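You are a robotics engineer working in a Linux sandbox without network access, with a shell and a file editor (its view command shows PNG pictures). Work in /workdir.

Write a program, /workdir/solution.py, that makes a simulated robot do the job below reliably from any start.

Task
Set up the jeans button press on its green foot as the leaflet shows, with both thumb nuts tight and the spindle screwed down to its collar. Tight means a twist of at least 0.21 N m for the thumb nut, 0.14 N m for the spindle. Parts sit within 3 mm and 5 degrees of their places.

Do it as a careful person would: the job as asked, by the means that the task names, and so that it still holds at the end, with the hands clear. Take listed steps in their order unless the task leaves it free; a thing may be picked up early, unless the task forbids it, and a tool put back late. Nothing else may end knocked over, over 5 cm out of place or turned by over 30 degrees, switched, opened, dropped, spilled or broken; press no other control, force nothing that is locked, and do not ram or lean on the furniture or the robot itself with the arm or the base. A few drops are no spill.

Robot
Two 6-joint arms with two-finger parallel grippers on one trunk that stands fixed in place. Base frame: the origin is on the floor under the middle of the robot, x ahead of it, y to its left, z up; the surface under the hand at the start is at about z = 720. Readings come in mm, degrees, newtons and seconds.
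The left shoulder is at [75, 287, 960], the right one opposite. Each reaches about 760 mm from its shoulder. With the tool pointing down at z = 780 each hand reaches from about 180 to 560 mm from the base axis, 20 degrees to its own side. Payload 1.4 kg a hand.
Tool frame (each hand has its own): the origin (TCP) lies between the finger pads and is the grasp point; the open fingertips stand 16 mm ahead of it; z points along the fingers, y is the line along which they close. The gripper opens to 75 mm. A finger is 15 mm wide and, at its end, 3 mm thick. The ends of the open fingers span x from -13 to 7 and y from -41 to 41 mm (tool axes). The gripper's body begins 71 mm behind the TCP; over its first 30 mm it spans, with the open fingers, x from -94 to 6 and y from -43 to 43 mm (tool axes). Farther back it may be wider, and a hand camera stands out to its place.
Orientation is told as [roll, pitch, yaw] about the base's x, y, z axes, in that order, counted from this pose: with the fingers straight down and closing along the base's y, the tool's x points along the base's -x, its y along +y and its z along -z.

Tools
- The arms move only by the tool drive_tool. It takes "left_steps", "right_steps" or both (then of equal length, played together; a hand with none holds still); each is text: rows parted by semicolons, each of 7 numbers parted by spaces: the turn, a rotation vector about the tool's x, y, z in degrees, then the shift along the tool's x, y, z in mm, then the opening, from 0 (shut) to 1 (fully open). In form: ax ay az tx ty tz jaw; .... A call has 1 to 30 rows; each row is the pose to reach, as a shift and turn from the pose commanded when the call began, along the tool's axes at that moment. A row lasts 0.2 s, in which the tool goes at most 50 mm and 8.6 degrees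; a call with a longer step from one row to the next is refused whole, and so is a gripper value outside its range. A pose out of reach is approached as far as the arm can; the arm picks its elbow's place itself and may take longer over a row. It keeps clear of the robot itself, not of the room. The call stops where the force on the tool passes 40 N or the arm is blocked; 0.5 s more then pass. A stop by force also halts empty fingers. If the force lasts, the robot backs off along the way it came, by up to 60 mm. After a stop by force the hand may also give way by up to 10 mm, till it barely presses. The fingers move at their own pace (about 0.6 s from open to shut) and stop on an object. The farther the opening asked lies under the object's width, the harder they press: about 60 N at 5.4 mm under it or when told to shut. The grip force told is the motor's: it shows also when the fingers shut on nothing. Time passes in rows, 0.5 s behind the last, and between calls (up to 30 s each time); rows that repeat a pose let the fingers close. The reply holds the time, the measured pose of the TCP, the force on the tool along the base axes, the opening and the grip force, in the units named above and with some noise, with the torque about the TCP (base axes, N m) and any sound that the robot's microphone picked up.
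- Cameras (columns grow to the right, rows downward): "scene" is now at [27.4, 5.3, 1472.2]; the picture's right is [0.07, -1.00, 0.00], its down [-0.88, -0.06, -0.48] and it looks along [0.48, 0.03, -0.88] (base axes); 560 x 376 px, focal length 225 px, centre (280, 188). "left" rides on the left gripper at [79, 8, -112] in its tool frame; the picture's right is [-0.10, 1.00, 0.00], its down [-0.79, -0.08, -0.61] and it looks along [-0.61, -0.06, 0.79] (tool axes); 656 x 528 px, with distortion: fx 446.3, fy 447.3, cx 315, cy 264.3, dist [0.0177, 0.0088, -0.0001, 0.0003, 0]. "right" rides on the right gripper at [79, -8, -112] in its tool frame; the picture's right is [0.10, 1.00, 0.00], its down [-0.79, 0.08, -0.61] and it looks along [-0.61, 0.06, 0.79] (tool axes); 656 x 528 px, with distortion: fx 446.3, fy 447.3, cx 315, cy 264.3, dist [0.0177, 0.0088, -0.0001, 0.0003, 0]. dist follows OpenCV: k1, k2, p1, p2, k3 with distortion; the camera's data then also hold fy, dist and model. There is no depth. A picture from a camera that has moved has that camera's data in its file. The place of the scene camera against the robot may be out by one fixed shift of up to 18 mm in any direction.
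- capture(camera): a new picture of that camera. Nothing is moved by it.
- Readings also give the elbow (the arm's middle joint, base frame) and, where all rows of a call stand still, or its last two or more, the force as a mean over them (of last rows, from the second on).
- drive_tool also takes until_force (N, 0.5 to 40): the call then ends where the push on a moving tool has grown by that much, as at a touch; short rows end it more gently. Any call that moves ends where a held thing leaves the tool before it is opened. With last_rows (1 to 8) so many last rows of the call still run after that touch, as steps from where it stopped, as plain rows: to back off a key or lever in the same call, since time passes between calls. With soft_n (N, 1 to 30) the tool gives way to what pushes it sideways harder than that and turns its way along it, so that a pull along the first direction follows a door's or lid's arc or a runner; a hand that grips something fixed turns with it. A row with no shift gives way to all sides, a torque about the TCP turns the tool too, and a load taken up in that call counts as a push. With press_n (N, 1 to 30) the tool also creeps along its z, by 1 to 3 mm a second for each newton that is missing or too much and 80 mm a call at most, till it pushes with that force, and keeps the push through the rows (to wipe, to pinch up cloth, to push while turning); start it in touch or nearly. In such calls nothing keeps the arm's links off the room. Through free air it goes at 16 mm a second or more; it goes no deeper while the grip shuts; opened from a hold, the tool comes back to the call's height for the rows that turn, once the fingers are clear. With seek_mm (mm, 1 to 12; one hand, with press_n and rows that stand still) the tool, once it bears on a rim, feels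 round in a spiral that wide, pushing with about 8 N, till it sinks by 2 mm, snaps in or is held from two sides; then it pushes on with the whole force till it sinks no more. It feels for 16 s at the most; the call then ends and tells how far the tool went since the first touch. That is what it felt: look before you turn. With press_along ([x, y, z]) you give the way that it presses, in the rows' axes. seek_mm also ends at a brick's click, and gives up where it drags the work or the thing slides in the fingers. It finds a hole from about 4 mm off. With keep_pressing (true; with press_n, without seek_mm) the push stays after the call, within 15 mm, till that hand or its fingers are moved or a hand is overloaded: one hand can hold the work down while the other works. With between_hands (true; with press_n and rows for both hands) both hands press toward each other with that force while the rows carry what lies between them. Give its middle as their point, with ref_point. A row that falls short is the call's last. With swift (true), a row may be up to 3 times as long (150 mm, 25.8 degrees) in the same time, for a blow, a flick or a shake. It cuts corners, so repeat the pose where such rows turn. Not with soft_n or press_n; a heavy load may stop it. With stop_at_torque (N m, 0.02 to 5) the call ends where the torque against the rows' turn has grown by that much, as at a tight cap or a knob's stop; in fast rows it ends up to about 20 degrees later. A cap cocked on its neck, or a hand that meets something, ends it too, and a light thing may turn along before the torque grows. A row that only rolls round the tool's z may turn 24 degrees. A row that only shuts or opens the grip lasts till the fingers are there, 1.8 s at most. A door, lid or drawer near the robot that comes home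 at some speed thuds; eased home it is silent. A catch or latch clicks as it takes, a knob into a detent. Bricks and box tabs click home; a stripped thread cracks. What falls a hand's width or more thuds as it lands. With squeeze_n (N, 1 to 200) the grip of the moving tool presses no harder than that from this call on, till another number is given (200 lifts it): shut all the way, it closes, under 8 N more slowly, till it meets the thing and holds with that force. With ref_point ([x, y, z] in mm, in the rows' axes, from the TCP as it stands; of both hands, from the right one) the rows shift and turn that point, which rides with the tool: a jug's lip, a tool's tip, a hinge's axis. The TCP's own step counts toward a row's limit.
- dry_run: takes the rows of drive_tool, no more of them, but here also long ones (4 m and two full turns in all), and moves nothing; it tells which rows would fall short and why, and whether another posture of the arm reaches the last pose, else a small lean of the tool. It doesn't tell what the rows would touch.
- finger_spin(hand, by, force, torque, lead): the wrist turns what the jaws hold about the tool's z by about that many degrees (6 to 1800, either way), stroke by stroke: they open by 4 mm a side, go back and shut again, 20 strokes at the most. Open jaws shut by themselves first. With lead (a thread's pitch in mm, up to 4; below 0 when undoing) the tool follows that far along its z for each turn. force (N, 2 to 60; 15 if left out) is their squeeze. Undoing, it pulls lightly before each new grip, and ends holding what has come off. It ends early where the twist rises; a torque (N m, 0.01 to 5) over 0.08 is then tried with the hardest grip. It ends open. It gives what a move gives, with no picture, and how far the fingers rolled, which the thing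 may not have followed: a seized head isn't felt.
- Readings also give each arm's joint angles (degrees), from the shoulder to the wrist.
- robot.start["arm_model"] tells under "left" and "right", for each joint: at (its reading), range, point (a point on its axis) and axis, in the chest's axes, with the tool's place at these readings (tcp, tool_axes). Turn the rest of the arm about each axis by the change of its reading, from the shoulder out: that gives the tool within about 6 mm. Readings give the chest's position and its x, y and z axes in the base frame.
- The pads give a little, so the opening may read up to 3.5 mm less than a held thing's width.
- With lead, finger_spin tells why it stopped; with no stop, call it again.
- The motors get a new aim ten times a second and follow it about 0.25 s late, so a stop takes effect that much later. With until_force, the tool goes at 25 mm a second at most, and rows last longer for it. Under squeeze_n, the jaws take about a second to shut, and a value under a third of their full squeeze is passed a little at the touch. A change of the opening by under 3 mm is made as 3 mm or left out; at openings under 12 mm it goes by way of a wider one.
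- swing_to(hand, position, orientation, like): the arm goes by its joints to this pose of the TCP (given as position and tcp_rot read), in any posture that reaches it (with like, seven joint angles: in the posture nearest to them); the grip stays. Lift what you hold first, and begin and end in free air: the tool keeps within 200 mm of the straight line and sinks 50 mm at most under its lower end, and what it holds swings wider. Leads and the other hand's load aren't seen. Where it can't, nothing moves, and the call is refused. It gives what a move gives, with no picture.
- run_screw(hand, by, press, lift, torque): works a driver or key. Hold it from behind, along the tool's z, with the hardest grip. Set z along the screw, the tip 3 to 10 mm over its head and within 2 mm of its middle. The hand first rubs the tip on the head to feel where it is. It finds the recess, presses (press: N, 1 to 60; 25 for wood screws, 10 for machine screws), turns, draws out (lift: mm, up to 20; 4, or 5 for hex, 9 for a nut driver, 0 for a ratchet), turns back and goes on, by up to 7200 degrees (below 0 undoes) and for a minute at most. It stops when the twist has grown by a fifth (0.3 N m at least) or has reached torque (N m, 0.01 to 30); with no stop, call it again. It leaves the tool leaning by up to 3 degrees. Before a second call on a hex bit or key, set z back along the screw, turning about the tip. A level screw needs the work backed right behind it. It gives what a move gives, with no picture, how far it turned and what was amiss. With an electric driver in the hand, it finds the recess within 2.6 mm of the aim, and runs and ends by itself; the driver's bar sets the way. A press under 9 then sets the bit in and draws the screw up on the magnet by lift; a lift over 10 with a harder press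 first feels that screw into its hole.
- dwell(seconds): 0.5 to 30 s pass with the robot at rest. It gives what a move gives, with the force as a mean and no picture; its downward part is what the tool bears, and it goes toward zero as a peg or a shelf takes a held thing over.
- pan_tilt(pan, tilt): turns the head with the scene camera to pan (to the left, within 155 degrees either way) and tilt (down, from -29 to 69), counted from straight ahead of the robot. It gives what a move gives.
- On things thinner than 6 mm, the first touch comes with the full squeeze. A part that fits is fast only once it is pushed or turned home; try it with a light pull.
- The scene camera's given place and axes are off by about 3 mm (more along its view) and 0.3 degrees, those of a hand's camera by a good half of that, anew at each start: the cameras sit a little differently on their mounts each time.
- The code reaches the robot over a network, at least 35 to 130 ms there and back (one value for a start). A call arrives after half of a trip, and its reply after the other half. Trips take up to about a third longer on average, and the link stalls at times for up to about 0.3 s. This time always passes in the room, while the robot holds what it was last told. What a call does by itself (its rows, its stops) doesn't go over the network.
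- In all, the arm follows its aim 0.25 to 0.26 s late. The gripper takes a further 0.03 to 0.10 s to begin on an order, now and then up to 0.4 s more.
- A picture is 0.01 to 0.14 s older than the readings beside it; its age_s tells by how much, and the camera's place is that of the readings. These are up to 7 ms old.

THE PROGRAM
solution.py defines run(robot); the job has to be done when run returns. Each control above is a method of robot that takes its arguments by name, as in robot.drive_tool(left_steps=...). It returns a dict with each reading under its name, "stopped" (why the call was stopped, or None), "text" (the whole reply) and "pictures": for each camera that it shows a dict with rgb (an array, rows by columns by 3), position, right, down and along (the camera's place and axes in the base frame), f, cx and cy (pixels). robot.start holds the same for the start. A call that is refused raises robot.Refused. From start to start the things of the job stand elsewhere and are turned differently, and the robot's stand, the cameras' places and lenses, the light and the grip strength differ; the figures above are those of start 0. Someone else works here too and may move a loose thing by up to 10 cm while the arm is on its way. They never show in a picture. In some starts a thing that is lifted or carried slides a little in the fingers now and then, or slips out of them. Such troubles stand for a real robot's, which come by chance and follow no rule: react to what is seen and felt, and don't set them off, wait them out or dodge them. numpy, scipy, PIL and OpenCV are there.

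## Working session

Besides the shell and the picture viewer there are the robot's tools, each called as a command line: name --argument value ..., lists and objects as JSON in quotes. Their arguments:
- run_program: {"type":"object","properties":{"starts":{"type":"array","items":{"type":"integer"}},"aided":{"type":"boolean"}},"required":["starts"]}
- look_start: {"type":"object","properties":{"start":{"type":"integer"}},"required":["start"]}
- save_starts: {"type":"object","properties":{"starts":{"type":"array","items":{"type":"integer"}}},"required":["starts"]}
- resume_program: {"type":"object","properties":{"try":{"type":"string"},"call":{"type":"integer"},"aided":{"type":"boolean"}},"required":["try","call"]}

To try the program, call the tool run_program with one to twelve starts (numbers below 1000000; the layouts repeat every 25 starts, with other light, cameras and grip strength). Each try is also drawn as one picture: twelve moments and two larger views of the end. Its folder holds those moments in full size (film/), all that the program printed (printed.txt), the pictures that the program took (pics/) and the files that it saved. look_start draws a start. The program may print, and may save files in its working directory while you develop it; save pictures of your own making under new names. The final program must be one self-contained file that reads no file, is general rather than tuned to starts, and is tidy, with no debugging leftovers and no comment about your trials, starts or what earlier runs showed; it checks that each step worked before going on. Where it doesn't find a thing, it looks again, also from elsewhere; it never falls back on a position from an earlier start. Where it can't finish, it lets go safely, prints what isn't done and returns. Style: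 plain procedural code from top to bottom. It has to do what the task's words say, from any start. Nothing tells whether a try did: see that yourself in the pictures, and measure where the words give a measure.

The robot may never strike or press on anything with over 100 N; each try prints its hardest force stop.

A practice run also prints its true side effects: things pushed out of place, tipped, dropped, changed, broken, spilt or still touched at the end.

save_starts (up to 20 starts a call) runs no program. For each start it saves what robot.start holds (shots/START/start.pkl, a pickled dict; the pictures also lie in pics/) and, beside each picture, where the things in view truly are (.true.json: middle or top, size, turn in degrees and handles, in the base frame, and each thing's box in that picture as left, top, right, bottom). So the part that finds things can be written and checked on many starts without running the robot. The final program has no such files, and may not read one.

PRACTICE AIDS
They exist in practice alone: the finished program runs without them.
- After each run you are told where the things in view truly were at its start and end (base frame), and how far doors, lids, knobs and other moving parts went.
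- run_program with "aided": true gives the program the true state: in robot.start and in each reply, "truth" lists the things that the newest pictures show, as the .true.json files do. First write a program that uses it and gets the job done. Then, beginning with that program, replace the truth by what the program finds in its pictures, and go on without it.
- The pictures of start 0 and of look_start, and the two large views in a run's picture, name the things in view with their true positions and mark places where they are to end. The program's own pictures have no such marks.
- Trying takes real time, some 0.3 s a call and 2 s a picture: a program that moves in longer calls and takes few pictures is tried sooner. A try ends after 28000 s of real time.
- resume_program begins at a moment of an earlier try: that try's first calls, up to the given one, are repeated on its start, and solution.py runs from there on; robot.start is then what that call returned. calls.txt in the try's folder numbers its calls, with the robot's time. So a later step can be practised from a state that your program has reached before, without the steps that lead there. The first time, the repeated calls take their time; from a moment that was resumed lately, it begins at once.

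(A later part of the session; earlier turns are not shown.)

View /workdir/v/a.png

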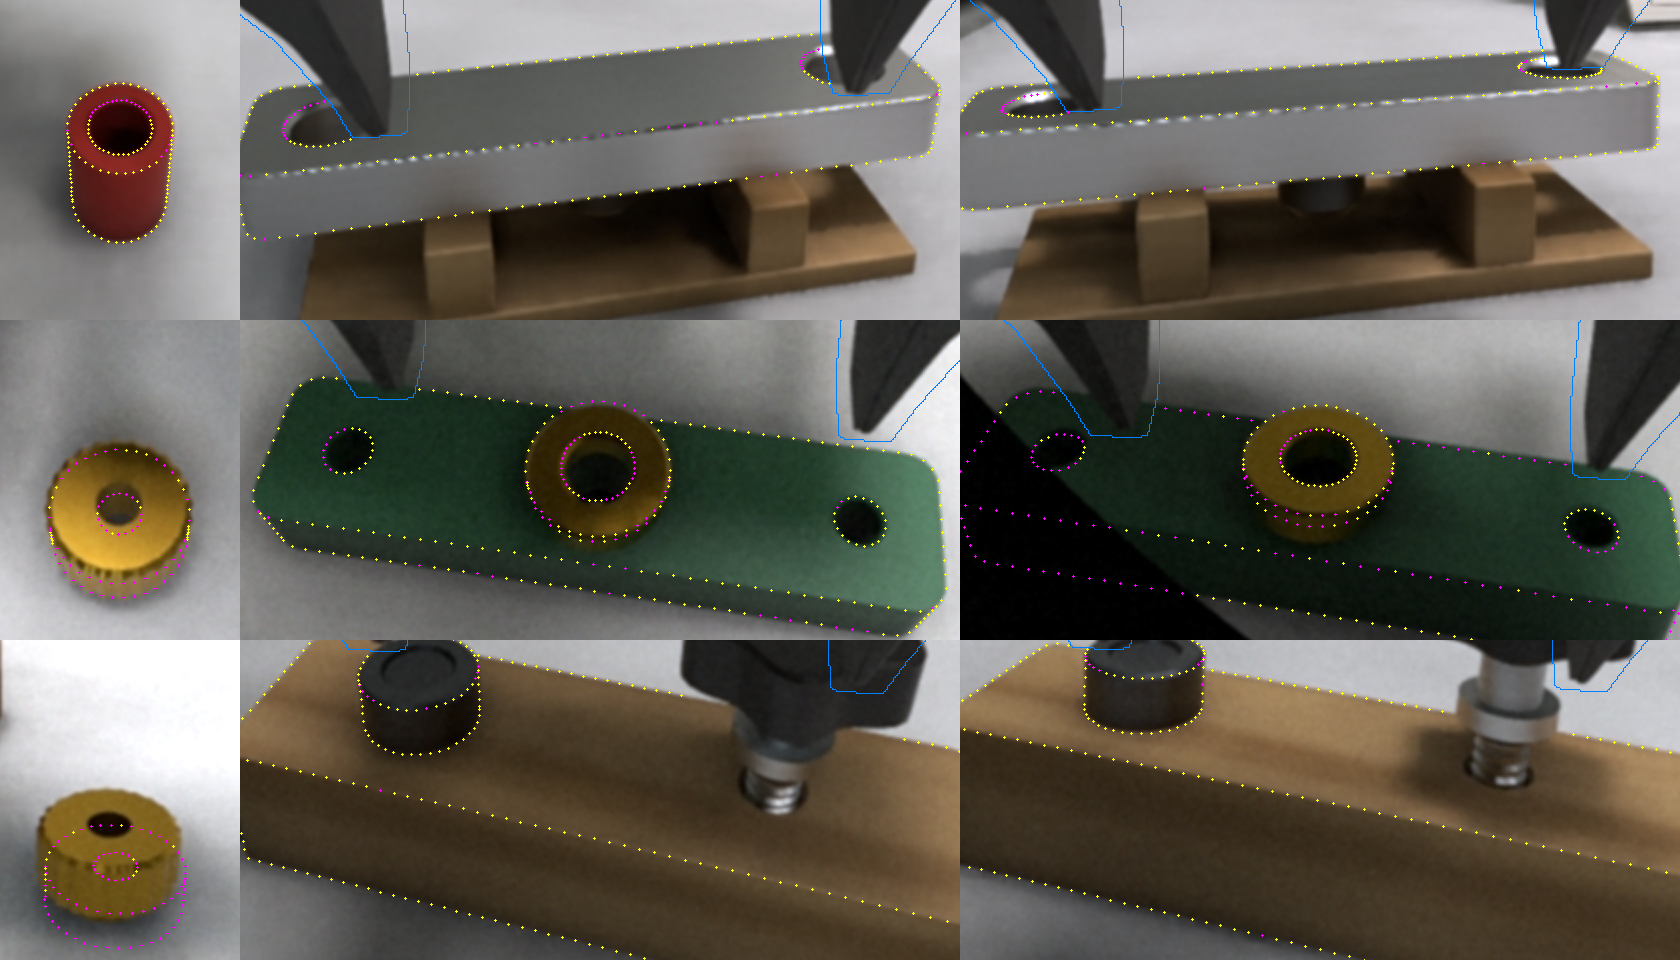

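```bash
cd /workdir && ls && wc -l *.py
```

```text
cal.py
e1.py
e2.py
e3.py
e4.py
e5.py
e6.py
footfits.pkl
geo.py
kin.py
lib0.py
parts.py
pics
runs
shots
solution.py
start0
t1.py
t2.py
t3.py
t4.py
t5.py
t6.py
t7.py
t8.py
v
vis.py
   42 cal.py
   20 e1.py
   39 e2.py
    8 e3.py
   36 e4.py
   15 e5.py
   11 e6.py
   22 geo.py
   37 kin.py
   28 lib0.py
   16 parts.py
   76 solution.py
   26 t1.py
   13 t2.py
   15 t3.py
   11 t4.py
   32 t5.py
   23 t6.py
    5 t7.py
   25 t8.py
  172 vis.py
  672 total
```

```bash
cd /workdir && cat kin.py lib0.py vis.py
```

```text
import numpy as np, pickle, cv2
from scipy.spatial.transform import Rotation as Rot
R0=np.diag([-1.,1.,-1.])
SIDE={'left':1,'right':-1}
def rpy(a): return Rot.from_euler('xyz',a,degrees=True).as_matrix()@R0
def torpy(R): return Rot.from_matrix(R@R0.T).as_euler('xyz',degrees=True)
def rx(a):
    c,s=np.cos(np.radians(a)),np.sin(np.radians(a)); return np.array([[1,0,0],[0,c,-s],[0,s,c]])
def ry(a):
    c,s=np.cos(np.radians(a)),np.sin(np.radians(a)); return np.array([[c,0,s],[0,1,0],[-s,0,c]])
def rz(a):
    c,s=np.cos(np.radians(a)),np.sin(np.radians(a)); return np.array([[c,-s,0],[s,c,0],[0,0,1]])
def rv(v): return Rot.from_rotvec(v,degrees=True).as_matrix()
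def tov(R): return Rot.from_matrix(R).as_rotvec(degrees=True)
WRIST=np.array([44.,0,166.3])
def fk(h,q):
    B=np.array([60,300*SIDE[h],960.]); R1=rz(q[0]); S=B+R1@[20,0,0]
    E=S+R1@ry(q[1])@[0,0,264]; K=E+R1@ry(q[1]+q[2]-90)@[245,0,60]
    R4=R1@ry(q[1]+q[2]+q[3]-180); W=K+R4@[0,0,-74]; R5=R4@rx(q[4]); R=R5@rz(q[5])@R0
    return W+R@WRIST,R,np.array([R1[:,2],R1[:,1],R1[:,1],R1[:,1],R4[:,0],R5[:,2]]),np.array([B,S,E,K,W,W])
def ik(h,p,R):
    W=p-R@WRIST-[60,300*SIDE[h],960.]; q0=np.degrees(np.arctan2(W[1],W[0]))
    M=rz(-q0)@R@R0
    psi=np.degrees(np.arctan2(M[0,2],M[2,2])); q4=np.degrees(np.arcsin(-M[1,2])); q5=np.degrees(np.arctan2(M[1,0],M[1,1]))
    K=rz(-q0)@W+ry(psi)@[0,0,74]-[20,0,0]; d=np.hypot(K[0],K[2]); L=np.hypot(245,60)
    c=(d*d-264**2-L*L)/(2*264*L)
    if abs(c)>1: return None
    b=np.arccos(c); q1=np.degrees(np.arctan2(K[0],K[2])-np.arctan2(L*np.sin(b),264+L*np.cos(b)))
    q2=np.degrees(b+np.arctan2(60,245))
    return np.array([q0,q1,q2,psi+180-q1-q2,q4,q5])
def jq(r,h):
    a=r[h+'_joint angles']; s=SIDE[h]
    return np.array([-s*a[0],a[1],a[3],a[4],s*(a[5]-90),s*a[6]])
def jac(h,q):
    p,R,A,P=fk(h,q); return np.vstack([np.cross(A,p-P).T,A.T])
def ori(yaw,tilt): return rz(yaw)@ry(-tilt)@R0
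def okq(q): return q is not None and 28<q[2]<168 and abs(q[3])<78 and abs(q[4])<78 and abs(q[5])<108
import numpy as np, cv2, pickle, json
from scipy.spatial.transform import Rotation as Rot
R0=np.diag([-1.,1.,-1.])
def rpy(a): return Rot.from_euler('xyz',a,degrees=True).as_matrix()@R0
def torpy(R): return Rot.from_matrix(R@R0.T).as_euler('xyz',degrees=True)
S={}
LOG=[]
def init(robot):
    S['robot']=robot; S['last']=robot.start
    for h in ('left','right'):
        S[h]=dict(p=np.array(robot.start[h+'_position']),R=rpy(robot.start[h+'_tcp_rot']),jaw=min(1,robot.start[h+'_finger_gap']/75))
def show(r,h,tag=''):
    print(tag,'t',r['time_s'],h,r[h+'_position'],r[h+'_tcp_rot'],'F',r[h+'_wrist_force'],'T',r[h+'_torque'],'gap',r[h+'_finger_gap'],r[h+'_gripper_force'],'q',r[h+'_joint angles'],'stop',r['stopped'],list(r['pictures']))
def move(h,p=None,R=None,jaw=None,step=35,hold=0,**kw):
    a=S[h]
    p=a['p'] if p is None else np.array(p,float); R=a['R'] if R is None else R
    jaw=a['jaw'] if jaw is None else jaw
    d=a['R'].T@(p-a['p']); rv=Rot.from_matrix(a['R'].T@R).as_rotvec(degrees=True)
    n=int(max(1,np.ceil(np.linalg.norm(d)/step),np.ceil(np.linalg.norm(rv)/8)))
    rows=[' '.join('%.3f'%v for v in [*(rv*min(i,n)/n),*(d*min(i,n)/n),jaw]) for i in range(1,n+1+hold)]
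    r=S['robot'].drive_tool(**{h+'_steps':'; '.join(rows)},**kw)
    a.update(p=p,R=R,jaw=jaw); S['last']=r
    print('cmd',np.round(p,1),np.round(torpy(R),1)); show(r,h)
    return r
def cap(c,tag=''):
    r=S['robot'].capture(camera=c); LOG.append((tag,c,r)); return r
def dump():
    pickle.dump(LOG,open('log.pkl','wb'))
from kin import *
from scipy.ndimage import map_coordinates
def pose(R,p):
    T=np.eye(4); T[:3,:3]=R; T[:3,3]=p; return T
def inv(T): return pose(T[:3,:3].T,-T[:3,:3].T@T[:3,3])
def apply(T,X): return np.asarray(X,float)@T[:3,:3].T+T[:3,3]
def twist(x): return pose(rv(x[3:]),x[:3])
def untwist(T): return np.r_[T[:3,3],tov(T[:3,:3])]
def cam_pose(P):
    U,_,V=np.linalg.svd(np.array([P['right'],P['down'],P['along']]).T); return pose(U@V,P['position'])
def project(V,X):
    x=X[:,:2]/np.maximum(X[:,2:],5); r2=(x*x).sum(1,keepdims=True); k=V['dist']; r2=np.minimum(r2,2)
    xy=x[:,:1]*x[:,1:]
    d=x*(1+r2*(k[0]+r2*(k[1]+r2*k[4])))+2*xy*[k[2],k[3]]+(r2+2*x*x)*[k[3],k[2]]
    return d*V['f']+V['c']
def rays(V,uv):
    K=np.array([[V['f'][0],0,V['c'][0]],[0,V['f'][1],V['c'][1]],[0,0,1]])
    x=cv2.undistortPoints(np.asarray(uv,float).reshape(-1,1,2),K,V['dist'])[:,0]
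    return np.c_[x,np.ones(len(x))]
FINGER_FRONT=np.array([(7,0,-70),(7,0,12),(4,0,16),(4,3,16),(7,3.5,12),(7,4.7,2),(7,8,-15),(7,11,-22),(7,18,-36),(7,36,-70)],float)
FINGER_PAD=np.array([(7,0,-70),(7,0,12),(4,0,16),(-4,0,16),(-7,0,13.5),(-22.5,0,-5),(-76,0,-70)],float)
BODY=np.array([(-94,-300,-66),(-94,300,-66),(20,300,-75),(20,-300,-75)],float)
def fill(mask,uv,value=1):
    cv2.fillPoly(mask,[np.round(np.clip(uv,-5000,5000)*16).astype(np.int32)],value,shift=4)
def hand_mask(V,mount,gap):
    m=np.zeros(V['rgb'].shape[:2],np.uint8); M=inv(mount)
    for s in (-1,1):
        for F in (FINGER_FRONT,FINGER_PAD):
            fill(m,project(V,apply(M,(F+[0,gap/2,0])*[1,s,1])))
    v=project(V,apply(M,[(-35,-60,-48),(-35,60,-48)])); k=(v[1,1]-v[0,1])/(v[1,0]-v[0,0]); w=m.shape[1]
    fill(m,np.array([(0,v[0,1]-k*v[0,0]),(w,v[0,1]+k*(w-v[0,0])),(w,2000),(0,2000)]))
    return m
def view(P):
    rgb=cv2.GaussianBlur(P['rgb'].astype(np.float32),(0,0),0.7)
    px=rgb[::4,::4].reshape(-1,3); top=px.max(1); sat=1-px.min(1)/(top+1)
    ok=(sat<0.3)&(top>70)&(top<250)
    white=np.median(px[ok],0) if ok.sum()>200 else np.full(3,170.)
    rgb=rgb*(170/white).astype(np.float32)
    r,g,b=cv2.split(cv2.GaussianBlur(rgb,(0,0),0.6)); s=np.maximum(np.maximum(r,g),b)+10
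    ramp=lambda x,a,c: np.clip((x-a)/(c-a),0,1)
    warm=ramp((r-b)/s,0.18,0.35)*ramp(g/(r+1),0.42,0.55)
    yellow=ramp((g-b)/(g+8),0.48,0.66)
    tint=dict(green=ramp((g-np.maximum(r,0.85*b))/s,0.07,0.25),red=ramp((r-1.6*np.maximum(g,b))/s,0.1,0.35),
        brass=warm*yellow,wood=warm*(1-yellow),warm=warm,black=ramp(s,110,70)*ramp(np.abs(r-g)+np.abs(g-b),30,15),dark=ramp(s,200,20))
    tint['steel']=1-np.clip(tint['green']+tint['red']+warm,0,1)
    return dict(rgb=rgb,tint=tint,f=np.array([P['f'],P.get('fy',P['f'])]),c=np.array([P['cx'],P['cy']]),dist=np.array(P.get('dist',np.zeros(5)),float),
        hidden=np.zeros(rgb.shape[:2],np.uint8))
def prism(x,y,hx,hy,r,z0,z1,tint,kind='solid',weight=1.,n=None):
    """An upright prism with a rounded rectangle as its outline."""
    nx,ny,nc=n or (int(round((hx-r)/1.5)),int(round((hy-r)/1.5)),int(np.clip(round(r*1.2),3,14)))
    P=[];N=[]
    for k in range(4):
        a,b,m=((hx-r,hy-r,ny),(hy-r,hx-r,nx))[k%2]
        t=(np.arange(m)+0.5)/max(m,1)*2-1; ang=(np.arange(nc)+0.5)/nc*np.pi/2; u=np.c_[np.cos(ang),np.sin(ang)]
        R=rz(90*k)[:2,:2]
        P.append(np.r_[np.c_[np.full(m,a+r),t*b],[a,b]+r*u]@R.T); N.append(np.r_[np.tile([1.,0],(m,1)),u]@R.T)
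    return dict(at=np.array([x,y],float),core=np.array([hx-r,hy-r],float),r=r,z=(z0,z1),tint=tint,kind=kind,weight=weight,rim=np.vstack(P)+[x,y],out=np.vstack(N),n=(nx,ny,nc),nz=max(2,int((z1-z0)/2)))
def rod(x,r,z0,z1,tint,kind='solid',weight=1.): return prism(x,0,r,r,r,z0,z1,tint,kind,weight)
ANG=np.arange(24)*np.pi/12
PLANES=np.r_[np.c_[np.cos(ANG),np.sin(ANG),0*ANG],[[0,0,1],[0,0,-1]]]
def edges(model,eye):
    X=[];T=[];O=[];info=[];seen=[]
    up=np.array([0,0,1.])
    def add(x,t,o,ok,i,role):
        X.append(x);T.append(np.broadcast_to(t,x.shape));O.append(np.broadcast_to(o,x.shape));seen.append(np.broadcast_to(ok,len(x)));info.append(np.c_[np.full(len(x),i),np.broadcast_to(role,len(x))])
    for i,p in enumerate(model):
        if p['kind']=='cover': continue
        n=len(p['rim']); o=np.c_[p['out'],np.zeros(n)]; t=np.cross(up,o); z0,z1=p['z']
        facing=((eye[:2]-p['rim'])*p['out']).sum(1)>0
        if p['kind']=='hole':
            add(np.c_[p['rim'],np.full(n,z1)],t,-o,True,i,4); continue
        add(np.c_[p['rim'],np.full(n,z1)],t,o,True,i,facing*1)
        add(np.c_[p['rim'],np.full(n,z0)],t,o,facing,i,2)
        C=p['at']+p['core']*[(1,1),(-1,1),(-1,-1),(1,-1)]-eye[:2]; D=np.hypot(*C.T); mid=p['at']-eye[:2]
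        outside=np.linalg.norm(np.maximum(np.abs(mid)-p['core'],0))>p['r']+1
        a0=np.arctan2(mid[1],mid[0]); a=(np.arctan2(C[:,1],C[:,0])-a0+np.pi)%(2*np.pi)-np.pi; half=np.arcsin(np.minimum(p['r']/D,1))
        zs=z0+(z1-z0)*(np.arange(p['nz'])+0.5)/p['nz']
        for s in (-1,1):
            k=np.argmax(s*a+half); b=a0+a[k]+s*(half[k]+np.pi/2); u=np.array([np.cos(b),np.sin(b),0])
            add(np.c_[np.tile(eye[:2]+C[k]+p['r']*u[:2],(len(zs),1)),zs],up,u,outside,i,3)
    X,T,O,info,seen=map(np.concatenate,(X,T,O,info,seen))
    seen=seen.copy(); A=X@PLANES.T; D=(eye-X)@PLANES.T; D[np.abs(D)<1e-9]=1e-9
    for i,p in enumerate(model):
        if p['kind']=='hole': continue
        h=np.r_[PLANES[:24,:2]@p['at']+np.abs(PLANES[:24,:2])@p['core']+p['r'],p['z'][1]-0.2,-p['z'][0]-0.2]
        t=(h-A)/D
        seen&=(np.where(D<0,t,0).max(1).clip(0)>=np.where(D>0,t,1).min(1))|(info[:,0]==i)
    return X,T,O,info,seen
def sample(img,uv): return cv2.remap(img,uv[...,0].astype(np.float32),uv[...,1].astype(np.float32),cv2.INTER_LINEAR,borderMode=cv2.BORDER_REPLICATE)
ROLE_W=np.array([1,0.6,0.7,1,0.8])
def measure(V,model,T,reach,hidden):
    X,Tg,O,info,seen=edges(model,inv(T)[:3,3])
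    uv=project(V,apply(T,X)); H,W=hidden.shape
    seen&=(uv[:,0]>4)&(uv[:,0]<W-5)&(uv[:,1]>4)&(uv[:,1]<H-5)
    seen[seen]=hidden[np.round(uv[seen,1]).astype(int),np.round(uv[seen,0]).astype(int)]==0
    if seen.sum()<8: return None
    X,Tg,O,info,uv=X[seen],Tg[seen],O[seen],info[seen],uv[seen]
    t=project(V,apply(T,X+Tg*0.2))-uv; t/=np.linalg.norm(t,axis=1,keepdims=True)+1e-9
    n=np.c_[-t[:,1],t[:,0]]; n*=np.where(((project(V,apply(T,X+O*0.2))-uv)*n).sum(1)<0,-1,1)[:,None]
    s=np.arange(-2*reach-6,2*reach+7)*0.5; G=uv[:,None]+s[None,:,None]*n[:,None]
    prof=sum(sample(V['rgb'],G+k*t[:,None]) for k in (-1.2,0,1.2))/3
    grad=np.linalg.norm(prof[:,7:-5]-prof[:,5:-7],axis=2)
    level=(prof[:,7:-5]+prof[:,5:-7]).mean(2)/2
    gate=np.ones_like(grad)
    for i,p in enumerate(model):
        k=info[:,0]==i
        if not k.any(): continue
        f=sample(V['tint'][p['tint']],G[k]); drop=f[:,1:-11]-f[:,11:-1]
        if p['kind']=='hole': gate[k]=np.clip(0.15-4*drop,0.1,1) if p['tint']=='dark' else np.clip(0.15+2*drop,0.1,1)
        elif p['tint']=='steel': gate[k]=np.clip(0.6+drop,0.1,1)
        else: gate[k]=np.where(info[k,1:]==1,0.7*np.minimum(f[:,1:-11],f[:,11:-1]),np.clip(1.5*drop+0.25*f[:,1:-11],0,1))
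    peak=np.zeros_like(grad,bool); peak[:,1:-1]=(grad[:,1:-1]>=grad[:,:-2])&(grad[:,1:-1]>grad[:,2:])
    c=grad/(level+30); off=s[6:-6]
    score=peak*gate*c/(c+0.12)*np.exp(-0.5*(off/(0.8*reach))**2)*(sample(hidden,G[:,6:-6])==0)
    j=score.argmax(1).clip(1,len(off)-2); r=np.arange(len(j))
    a,b,d=grad[r,j-1],grad[r,j],grad[r,j+1]
    e=off[j]+0.25*np.clip((a-d)/np.minimum(a-2*b+d,-1e-6),-1,1)
    q=score[r,j]; w=np.where(q>0.08,np.minimum(q/0.5,1),0)*ROLE_W[info[:,1]]*np.array([p['weight'] for p in model])[info[:,0]]
    return dict(X=X,n=n,uv=uv+e[:,None]*n,w=w,info=info,seen=seen,e=e)
def pose_jac(V,T,M):
    Xc=apply(T,M['X']); z=Xc[:,2]; nf=M['n']*V['f']
    g=np.c_[nf/z[:,None],-(nf*Xc[:,:2]).sum(1)/z**2]@T[:3,:3]
    return np.c_[g,np.radians(np.cross(M['X'],g))],((M['uv']-project(V,Xc))*M['n']).sum(1)
def fit(V,model,T0,sigma,reaches=(10,6,4,3,2),start=None,hidden=None):
    hidden=V['hidden'] if hidden is None else hidden
    prior=np.diag(1/np.square(np.array(sigma,float))); T=T0 if start is None else start
    for reach in reaches:
        M=measure(V,model,T,reach,hidden)
        if M is None: return None
        for c in (0.6*reach,0.35*reach,0.25*reach):
            J,e=pose_jac(V,T,M); w=M['w']/(1+(e/max(c,0.5))**2)**2/max(1,0.1*reach**2)
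            Hs=J.T@(J*w[:,None])
            T=T@twist(np.linalg.solve(Hs+prior,J.T@(w*e)-prior@untwist(inv(T0)@T)))
    J,e=pose_jac(V,T,M); good=(np.abs(e)<1)&(M['w']>0); M['e']=e
    return dict(T=T,info=Hs,good=int(good.sum()),share=good.mean(),M=M,rms=np.sqrt(np.mean(e[good]**2)) if good.any() else 9)
def paint(V,model,T,tint=None):
    m=np.zeros(V['hidden'].shape,np.uint8)
    for p in sorted(model,key=lambda p:p['z'][1]):
        if p['kind']=='hole' and tint is None: continue
        zs=p['z'][1:] if p['kind']=='hole' else p['z']
        uv=project(V,apply(T,np.vstack([np.c_[p['rim'],np.full(len(p['rim']),z)] for z in zs])))
        fill(m,cv2.convexHull(uv.astype(np.float32))[:,0],1 if tint is None or (p['tint']==tint and p['kind']!='hole') else 2)
    return m
def turn_to(T,V,shift):
    """Swing an object about the camera's centre so that it moves by shift pixels."""
    a=T[:3,3]/np.linalg.norm(T[:3,3]); b=rays(V,project(V,T[None,:3,3])+shift)[0]; b/=np.linalg.norm(b)
    return pose(rv(np.degrees(np.cross(a,b))),[0,0,0])@T
def coarse(V,model,T,tint,span,yaws=(0,)):
    f=np.where(V['hidden']>0,0,2*V['tint'][tint]-1).astype(np.float32); pad=span+8
    f=cv2.resize(cv2.copyMakeBorder(f,pad,pad,pad,pad,cv2.BORDER_CONSTANT,value=0),None,fx=.5,fy=.5,interpolation=cv2.INTER_AREA); best=(-9,T)
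    for yaw in yaws:
        Ty=T@pose(rz(yaw),[0,0,0]); m=paint(V,model,Ty,tint)
        if (m==1).sum()<20: continue
        band=(cv2.dilate(m,np.ones((13,13),np.uint8))>0)&(m==0)
        k=(m==1)*1.-band*1.; x,y,w,h=cv2.boundingRect((k!=0).astype(np.uint8)); x-=x%2;y-=y%2
        k=cv2.resize(k[y:y+h+h%2,x:x+w+w%2].astype(np.float32),None,fx=.5,fy=.5,interpolation=cv2.INTER_AREA)
        r=cv2.matchTemplate(f[(y+8)//2:(y+8)//2+k.shape[0]+span,(x+8)//2:(x+8)//2+k.shape[1]+span],k,cv2.TM_CCORR)/np.abs(k).sum()
        j=np.unravel_index(r.argmax(),r.shape)
        if r[j]>best[0]: best=(r[j],turn_to(Ty,V,np.array(j[::-1])*2.-span))
    return best
def draw(V,Fs,scale=1,box=None):
    im=np.clip(V['rgb'][:,:,::-1],0,255).astype(np.uint8); im=cv2.resize(im,None,fx=scale,fy=scale,interpolation=cv2.INTER_CUBIC)
    cs,_=cv2.findContours(cv2.resize(V['hidden'],None,fx=scale,fy=scale),cv2.RETR_LIST,cv2.CHAIN_APPROX_NONE); cv2.drawContours(im,cs,-1,(255,128,0),1)
    for F in Fs:
        if F is None: continue
        M=F['M']; uv=(project(V,apply(F['T'],M['X']))+.5)*scale-.5
        for p,e,w in zip(uv,M['e'],M['w']): cv2.circle(im,tuple(int(round(x)) for x in p),1 if scale>1 else 0,(0,255,255) if abs(e)<1 and w>0 else (255,0,255),-1)
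    if box is not None: im=im[int(box[1]*scale):int(box[3]*scale),int(box[0]*scale):int(box[2]*scale)]
    return im[::-1,::-1].copy()
def hand_view(r,h):
    P=r['pictures'][h]; V=view(P); V['cam']=cam_pose(P); V['tool']=pose(rpy(r[h+'_tcp_rot']),r[h+'_position']); V['mount']=inv(V['tool'])@V['cam']
    V['hidden']=cv2.dilate(hand_mask(V,V['mount'],r[h+'_finger_gap']),np.ones((17,17),np.uint8)); return V
```

```bash
cd /workdir && cat geo.py cal.py parts.py; cat shots/0/*scene*.true.json | head -150
```

```text
from vis import *
G0=dict(hx=79.8,hy=39.84,r=8.15,h=21.7,ex=103.6,ey=15.6,eh=6.3,px=52,pr=6.94,ph=91.2,sr=3.9,sh=119.6,hr=9.4)
def foot(g):
    m=[prism(0,0,g['hx'],g['hy'],g["r"],0.6,g['h'],'green',n=(44,20,5)),prism(0,0,g['ex'],g['ey'],2,0.6,g["eh"],'green',n=(60,8,1)),prism(0,0,g['hr'],g['hr'],g['hr'],0,g['h'],'dark','hole',n=(0,0,8))]
    for s in (-1,1):
        m+=[prism(s*g['px'],0,g['pr'],g['pr'],g['pr'],g['h'],g['ph'],'steel',n=(0,0,6)),prism(s*g['px'],0,g['sr'],g['sr'],g['sr'],g['ph'],g['sh'],'steel',n=(0,0,4))]
    for p,n in zip(m,(8,2,2,30,10,30,10)): p['nz']=n
    return m
FOOT={0:(418,45,0),3:(512,55,0),5:(479,-55,-45),7:(410,53,0)}
def refine(make,g,keys,items,sigma,reaches=(3,2)):
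    """items: list of [V,T]; one GN step on geometry g"""
    Hs=np.eye(len(keys))*1e-2; b=np.zeros(len(keys)); m=make(g); ms=[make({**g,k:g[k]+0.01}) for k in keys]; sh=[]
    for it in items:
        V=it[0]; F=fit(V,m,it[1],sigma,reaches,start=it[2] if len(it)>2 else None)
        if F is None: continue
        it[2:]=[F['T']]; M=F['M']; T=F['T']; J,e=pose_jac(V,T,M); eye=inv(T)[:3,3]; X0=edges(m,eye)[0][M['seen']]
        D=np.array([((edges(mk,eye)[0][M['seen']]-X0)/0.01*J[:,:3]).sum(1) for mk in ms]).T; D[np.abs(D)>30]=0
        w=M['w']/(1+(e/0.9)**2)**2; A=np.c_[J,D]; N=A.T@(A*w[:,None]); r=A.T@(w*e)
        pr=np.diag(1/np.square(np.array(sigma,float))); N[:6,:6]+=pr; r[:6]-=pr@untwist(inv(it[1])@T)
        S=np.linalg.solve(N[:6,:6],N[:6,6:]); Hs+=N[6:,6:]-N[6:,:6]@S; b+=r[6:]-S.T@r[:6]; sh.append((F['share'],F['rms']))
    d=np.linalg.solve(Hs,b); g={**g,**{k:round(g[k]+x,2) for k,x in zip(keys,d)}}
    print(np.mean(sh,0).round(3),{k:float(g[k]) for k in keys}); return g
from geo import *
PRIOR=np.r_[np.tile([0.8,0.8,1.2,2.2,1.3,2.7,1.7,1.7,2.2,0.22,0.22,0.22],2),20,20,4,3]
SAG=np.array([0,0.04,0,0.55,0.2,0.1])
SLOT={'left':0,'right':12}
def weight_torque(q,h):
    p,R,A,P=fk(h,q)
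    pts=np.array([(P[1]+P[2])/2,(P[2]+P[3])/2,P[3],P[4],P[4]+R@[0,0,70],p+R@[79,0,-112]]); ms=np.array([1.3,1.0,0.45,0.4,0.65,0.08])
    arm=np.cross(A[:,None],pts[None]-P[:,None])[...,2]
    return -9.81e-3*(arm*(np.arange(6)[:,None]<=np.array([1,2,3,4,5,5])))@ms
def true_chain(C,h,q):
    return fk(h,q+C['x'][SLOT[h]:SLOT[h]+6]+SAG*weight_torque(q,h))
def true_mount(C,h): return C['mount'][h]@twist(C['x'][SLOT[h]+6:SLOT[h]+12])
def true_cam(C,h,q):
    p,R,_,_=true_chain(C,h,q); return pose(R,p)@true_mount(C,h)
def foot_pose(C): return C['foot']@pose(rz(C['x'][26]),C['x'][[24,25,27]])
def screws(A,P,T):
    return np.r_[T[:3,:3].T@np.radians(np.cross(A,T[:3,3]-P)).T,T[:3,:3].T@A.T]
def cam_jac(C,h,q,T):
    p,R,A,P=true_chain(C,h,q); cam=pose(R,p)@true_mount(C,h); J=np.zeros((6,28)); k=SLOT[h]
    J[:,k:k+6]=screws(A,P,T); J[:3,k+6:k+9]=T[:3,:3].T@cam[:3,:3]; J[:,k+9:k+12]=screws(cam[:3,:3].T,cam[:3,3],T)
    return cam,J
def solve(C):
    for it in range(4):
        Hs=np.diag(1/PRIOR**2); b=-Hs@C['x']; F=foot_pose(C); rs=[]
        for h,q,T,info in C['obs']:
            cam,J=cam_jac(C,h,q,F); r=untwist(inv(F)@cam@T); Jq=J[:,SLOT[h]:SLOT[h]+6]
            J[[0,1,5,2],[24,25,26,27]]=-1
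            W=np.linalg.inv(np.linalg.inv(info)+0.08**2*Jq@Jq.T+np.diag([.2,.2,.2,.05,.05,.05])**2)
            if it>1: W=W/(1+r@W@r/30)
            Hs+=J.T@W@J; b-=J.T@W@r; rs.append(r)
        C['x']=C['x']+np.linalg.solve(Hs,b)
    C['cov']=np.linalg.inv(Hs); return np.array(rs)
def calib(s,sel=slice(None)):
    D=pickle.load(open('footfits.pkl','rb')); x,y,a=FOOT[s]
    C=dict(x=np.zeros(28),foot=pose(rz(a+90),[x,y,720]),mount={},obs=[])
    for h in SIDE:
        st=pickle.load(open(f'shots/{s}/start.pkl','rb')); p,R,_,_=fk(h,jq(st,h))
        C['mount'][h]=inv(pose(rpy(st[h+'_tcp_rot']),st[h+'_position']))@cam_pose(st['pictures'][h])
        for o in D[(s,h)][sel]: C['obs'].append((h,read_q(C,h,o['cam']),o['T'],o['info']))
    C['res']=solve(C); return C
def read_q(C,h,cam):
    t=cam@inv(C['mount'][h]); return ik(h,t[:3,3],t[:3,:3])
from cal import *
def fixn(m,like):
    return m
def P(x,y,hx,hy,r,z0,z1,tint,n,kind='solid',nz=None,weight=1.):
    p=prism(x,y,hx,hy,r,z0,z1,tint,kind,weight,n=n)
    if nz: p['nz']=nz
    return p
def Rd(x,r,z0,z1,tint,kind='solid',nz=6,n=10,weight=1.): return P(x,0,r,r,r,z0,z1,tint,(0,0,n),kind,nz,weight)
GEO=dict(
 sleeve=(lambda g:[Rd(0,g['r'],g['z0'],g['h'],'red',nz=16),Rd(0,g['hr'],0,g['h'],'dark','hole')],dict(r=12.5,z0=0.4,h=35.7,hr=8)),
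 nut=(lambda g:[Rd(0,g['r'],g['z0'],g['h'],'brass'),Rd(0,g['hr'],0,g['h'],'dark','hole',n=5)],dict(r=13.7,z0=1,h=15.7,hr=4.2)),
 plate=(lambda g:[P(0,0,g['hx'],g['hy'],g['r'],g['z0'],g['h'],'steel',(40,7,4),nz=6),Rd(-g['px'],g['hr'],0,g['h'],'steel','hole'),Rd(g['px'],g['hr'],0,g['h'],'steel','hole')],dict(hx=67.8,hy=15.8,r=6,z0=22.3,h=35.7,px=52,hr=8.5)),
 bridge=(lambda g:[P(0,0,g['hx'],g['hy'],g['r'],g['z0'],g['h'],'green',(40,7,4),nz=6),Rd(-g['px'],g['hr'],0,g['h'],'dark','hole',n=5),Rd(g['px'],g['hr'],0,g['h'],'dark','hole',n=5),Rd(0,g['br'],g['b0'],g['b1'],'brass',nz=2),Rd(0,g['nr'],g['h'],g['b0'],'brass','cover'),Rd(0,g['bh'],0,g['b1'],'dark','hole')],dict(hx=67.8,hy=15.8,r=6,z0=0.4,h=15.7,px=52,hr=5,br=14,b0=22,b1=25.8,nr=10,bh=7)),
 block=(lambda g:[P(0,0,g['hx'],g['hy'],g['r'],0.5,g['h'],'warm',(50,14,2),nz=12),Rd(g['dx'],g['dr'],g['h'],g['dh'],'black'),Rd(g['kx'],25,70,87,'black','cover'),Rd(g['kx'],12,36,70,'black','cover')],dict(hx=84.8,hy=24.8,r=4,h=35.7,dx=-45,dr=13.9,dh=49.8,kx=40)),
)
NAMES={'sleeve':'spring sleeve','nut':'thumb nut','plate':'punch plate','bridge':'bridge','block':'die block'}cat: 'shots/0/*scene*.true.json': No such file or directory
```

```bash
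cd /workdir && ls shots/0 shots/0/* runs runs/005_start0 runs/005_start0/pics; cat $(ls shots/0/*.true.json shots/0/*/*.true.json 2>/dev/null | grep scene | head -1) | python3 -c "
import json,sys
d=json.load(sys.stdin)
for x in (d if isinstance(d,list) else d.get('things',d)): print(x)
"; cat e3.py e4.py t8.py
```

```text
shots/0/start.pkl

runs:
002_start1
004_start0
005_start0
006_start0
006_start1
006_start10
006_start11
006_start2
006_start3
006_start4
006_start5
006_start6
006_start7
006_start8
006_start9
007_start0
007_start3
007_start5
007_start7
008_start0
009_start0

runs/005_start0:
calls.txt
film
film.png
log.pkl
pics
printed.txt
solution.py

runs/005_start0/pics:
000_left.json
000_left.png
000_right.json
000_right.png
000_scene.json
000_scene.png
003_left.json
003_left.png
006_left.json
006_left.png
009_left.json
009_left.png
011_left.json
011_left.png
014_left.json
014_left.png
016_left.json
016_left.png
019_left.json
019_left.png
021_left.json
021_left.png
023_left.json
023_left.png
026_left.json
026_left.png
028_left.json
028_left.png
030_left.json
030_left.png
033_left.json
033_left.png
037_right.json
037_right.png
039_right.json
039_right.png
041_right.json
041_right.png
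044_right.json
044_right.png
046_right.json
046_right.png
048_right.json
048_right.png
051_right.json
051_right.png
054_right.json
054_right.png
057_right.json
057_right.png
059_right.json
059_right.png

shots/0:
pics
start.pkl

shots/0/pics:
000_left.json
000_left.png
000_left.true.json
000_right.json
000_right.png
000_right.true.json
000_scene.json
000_scene.png
000_scene.true.json
{'name': 'cup die', 'centre': [437.0, -98.0, 756.0], 'size': [28.0, 28.0, 27.0], 'yaw': -97.0, 'tilt': 0, 'foot_top_z': [743.0, 770.0], 'box': [316, 180, 324, 188]}
{'name': 'punch plate', 'centre': [431.0, 342.0, 743.0], 'size': [136.0, 32.0, 26.0], 'yaw': -79.0, 'tilt': 0, 'foot_top_z': [730.0, 756.0], 'box': [182, 174, 220, 186]}
{'name': 'bridge', 'centre': [257.0, 10.0, 733.0], 'size': [136.0, 32.0, 26.0], 'yaw': 108.0, 'tilt': 0, 'foot_top_z': [720.0, 746.0], 'box': [266, 223, 307, 242]}
{'name': 'spring sleeve', 'centre': [541.0, 149.0, 738.0], 'size': [26.0, 25.0, 36.0], 'yaw': 28.0, 'tilt': 0, 'foot_top_z': [720.0, 756.0]}
{'name': 'spring sleeve', 'centre': [396.0, 216.0, 738.0], 'size': [26.0, 25.0, 36.0], 'yaw': -64.0, 'tilt': 0, 'foot_top_z': [720.0, 756.0], 'box': [229, 187, 238, 197]}
{'name': 'thumb nut', 'centre': [375.0, -266.0, 728.0], 'size': [28.0, 28.0, 16.0], 'yaw': -21.0, 'tilt': 0, 'foot_top_z': [720.0, 736.0], 'box': [361, 202, 370, 210]}
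{'name': 'thumb nut', 'centre': [299.0, -253.0, 728.0], 'size': [28.0, 28.0, 16.0], 'yaw': 111.0, 'tilt': 0, 'foot_top_z': [720.0, 736.0], 'box': [359, 222, 369, 230]}
{'name': 'spindle', 'centre': [426.0, -183.0, 765.0], 'size': [50.0, 43.0, 83.0], 'yaw': -97.0, 'tilt': 0, 'foot_top_z': [724.0, 807.0], 'box': [339, 176, 347, 191]}
{'name': 'die block', 'centre': [431.0, -143.0, 738.0], 'size': [170.0, 50.0, 36.0], 'yaw': -97.0, 'tilt': 0, 'foot_top_z': [720.0, 756.0], 'box': [307, 178, 356, 201]}
{'name': 'scrap tray', 'centre': [417.0, -425.0, 737.0], 'size': [160.0, 160.0, 35.0], 'yaw': -90.0, 'tilt': 0, 'foot_top_z': [720.0, 755.0], 'box': [385, 176, 440, 221]}
{'name': 'plate rest', 'centre': [431.0, 342.0, 731.0], 'size': [120.0, 50.0, 22.0], 'yaw': -79.0, 'tilt': 0, 'foot_top_z': [720.0, 742.0], 'box': [186, 178, 219, 191]}
def run(robot):
    init(robot)
    move('right',[270,-420,1010],R0)
    move('left',[270,420,1010],R0)
    r=cap('scene')
    robot.pan_tilt(pan=0,tilt=58)
    r=cap('scene')
    dump()
FOOT={0:(418,45,0),3:(512,55,0),4:(465,153,0),5:(479,-55,-45),7:(410,53,0),9:(515,55,0)}
def mv(h,p,R,jaw=None):
    move(h,p,R,jaw); return S['last']
def run(robot):
    init(robot)
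    tr={t['name']:t for t in robot.start['truth']}
    key={437:0,541:3,447:4,542:7,452:9}[int(tr['cup die']['centre'][0])]
    if tr['cup die']['centre'][1]<-200: key=5
    fx,fy,fa=FOOT[key]
    rng=np.random.default_rng(key)
    move('right',[270,-420,1010],R0)
    move('left',[270,420,1010],R0)
    for h in ('left','right'):
        s=SIDE[h]; n=0
        cam=np.array([79,8*s,-112.]); al=np.array([-0.61,-0.06*s,0.79]); dn=np.array([-0.79,-0.08*s,-0.61])
        head=np.degrees(np.arctan2(fy-300*s,fx-60))
        move(h,[340,100*s,930],ori(0,20))
        cands=[]
        for k in range(3000):
            R=ori(head+rng.uniform(-85,85),rng.uniform(0,38))@rx(rng.uniform(-8,8))
            d=al-rng.uniform(0.15,0.35)*dn; d/=np.linalg.norm(d)
            p=np.array([fx,fy,745])-R@(cam+d*rng.uniform(220,350))
            q=ik(h,p,R)
            if not okq(q) or p[2]<868 or np.hypot(*(p+R@cam)[:2])<240: continue
            cands.append((q[5]+rng.uniform(-25,25),p,R))
            if len(cands)==28: break
        cands.sort(key=lambda c:c[0])
        for _,p,R in cands:
            r=mv(h,p,R); c=robot.capture(camera=h)
            r.pop('truth'); r['cmd']=(p,R); r['pictures']=c['pictures']; LOG.append(('foot',h,r))
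        move(h,[340,200*s,950],ori(0,20))
        move(h,[300,400*s,860],R0)
        for j in (1,0.67,0.4,0.15,1):
            r=mv(h,None,None,j); c=robot.capture(camera=h); r['pictures']=c['pictures']; LOG.append(('jaw',h,r))
        move(h,[270,420*s,1010],R0)
    dump()
from parts import *
import sys
C=calib(0); L=pickle.load(open('runs/005_start0/log.pkl','rb')); tr=json=None
import json
tr=json.load(open('shots/0/pics/000_scene.true.json'))['things']
ims=[]
for kind,idx,tint,keys in [('sleeve',[2,4,7,11,12],'red','r h hr'),('nut',[17,18,19],'brass','r z0 h hr'),('plate',[7,8,9,10],None,'hy r z0 px hr'),('bridge',[20,21,22],'green','hy r h px hr br b0 bh'),('block',[13,14,15,16],'warm','hy r dx dr dh')]:
    make,g=GEO[kind]; items=[]
    t=[t for t in tr if t['name']==NAMES[kind]][1 if kind=='sleeve' else 0]
    for i in idx:
        _,h,r=L[i]; V=view(r['pictures'][h]); V['hidden']=cv2.dilate(hand_mask(V,C['mount'][h],75),np.ones((13,13),np.uint8))
        cam=true_cam(C,h,read_q(C,h,cam_pose(r['pictures'][h]))); T=inv(cam)@pose(rz(t['yaw']),[*t['centre'][:2],720])
        sg=[5,5,1,.2,.2,1]
        T0=T; sg=[8,8,3,.3,.3,2]
        if tint: T=coarse(V,make(g),T,tint,50)[1]; T=pose(T0[:3,:3],T[:3,3])
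        else: T=max([fit(V,make(g),T,sg,(10,6,4,2),start=T@pose(np.eye(3),[a,b,0])) for a in (-10,0,10) for b in (-10,-5,0,5,10)],key=lambda F:F['good'])['T']
        F=fit(V,make(g),T0,sg,(10,8,6,4,3,2),start=T); T=T0
        if F: items.append([V,T,F['T']])
    for k in range(2): g=refine(make,g,keys.split(),items,sg,(5,3))
    for it in items:
        F=fit(it[0],make(g),it[1],sg,(3,2),start=it[2]); print('  ',(rz(t['yaw'])@untwist(inv(it[1])@F['T'])[:3]).round(1),round(F['share'],2))
    for it in items[-2:]:
        F=fit(it[0],make(g),it[1],sg,(3,2),start=it[2]); c=project(it[0],apply(F['T'],[[0,0,20]]))[0]; w=180 if kind in('plate','bridge','block') else 60; c=np.clip(c,[w,80],[656-w,400]).round()
        ims.append(draw(it[0],[F],2,(c[0]-w,c[1]-80,c[0]+w,c[1]+80)))
cv2.imwrite('v/a.png',np.vstack([np.hstack([ims[0],ims[4],ims[5]]),np.hstack([ims[2],ims[6],ims[7]]),np.hstack([ims[3],ims[8],ims[9]])]))
```

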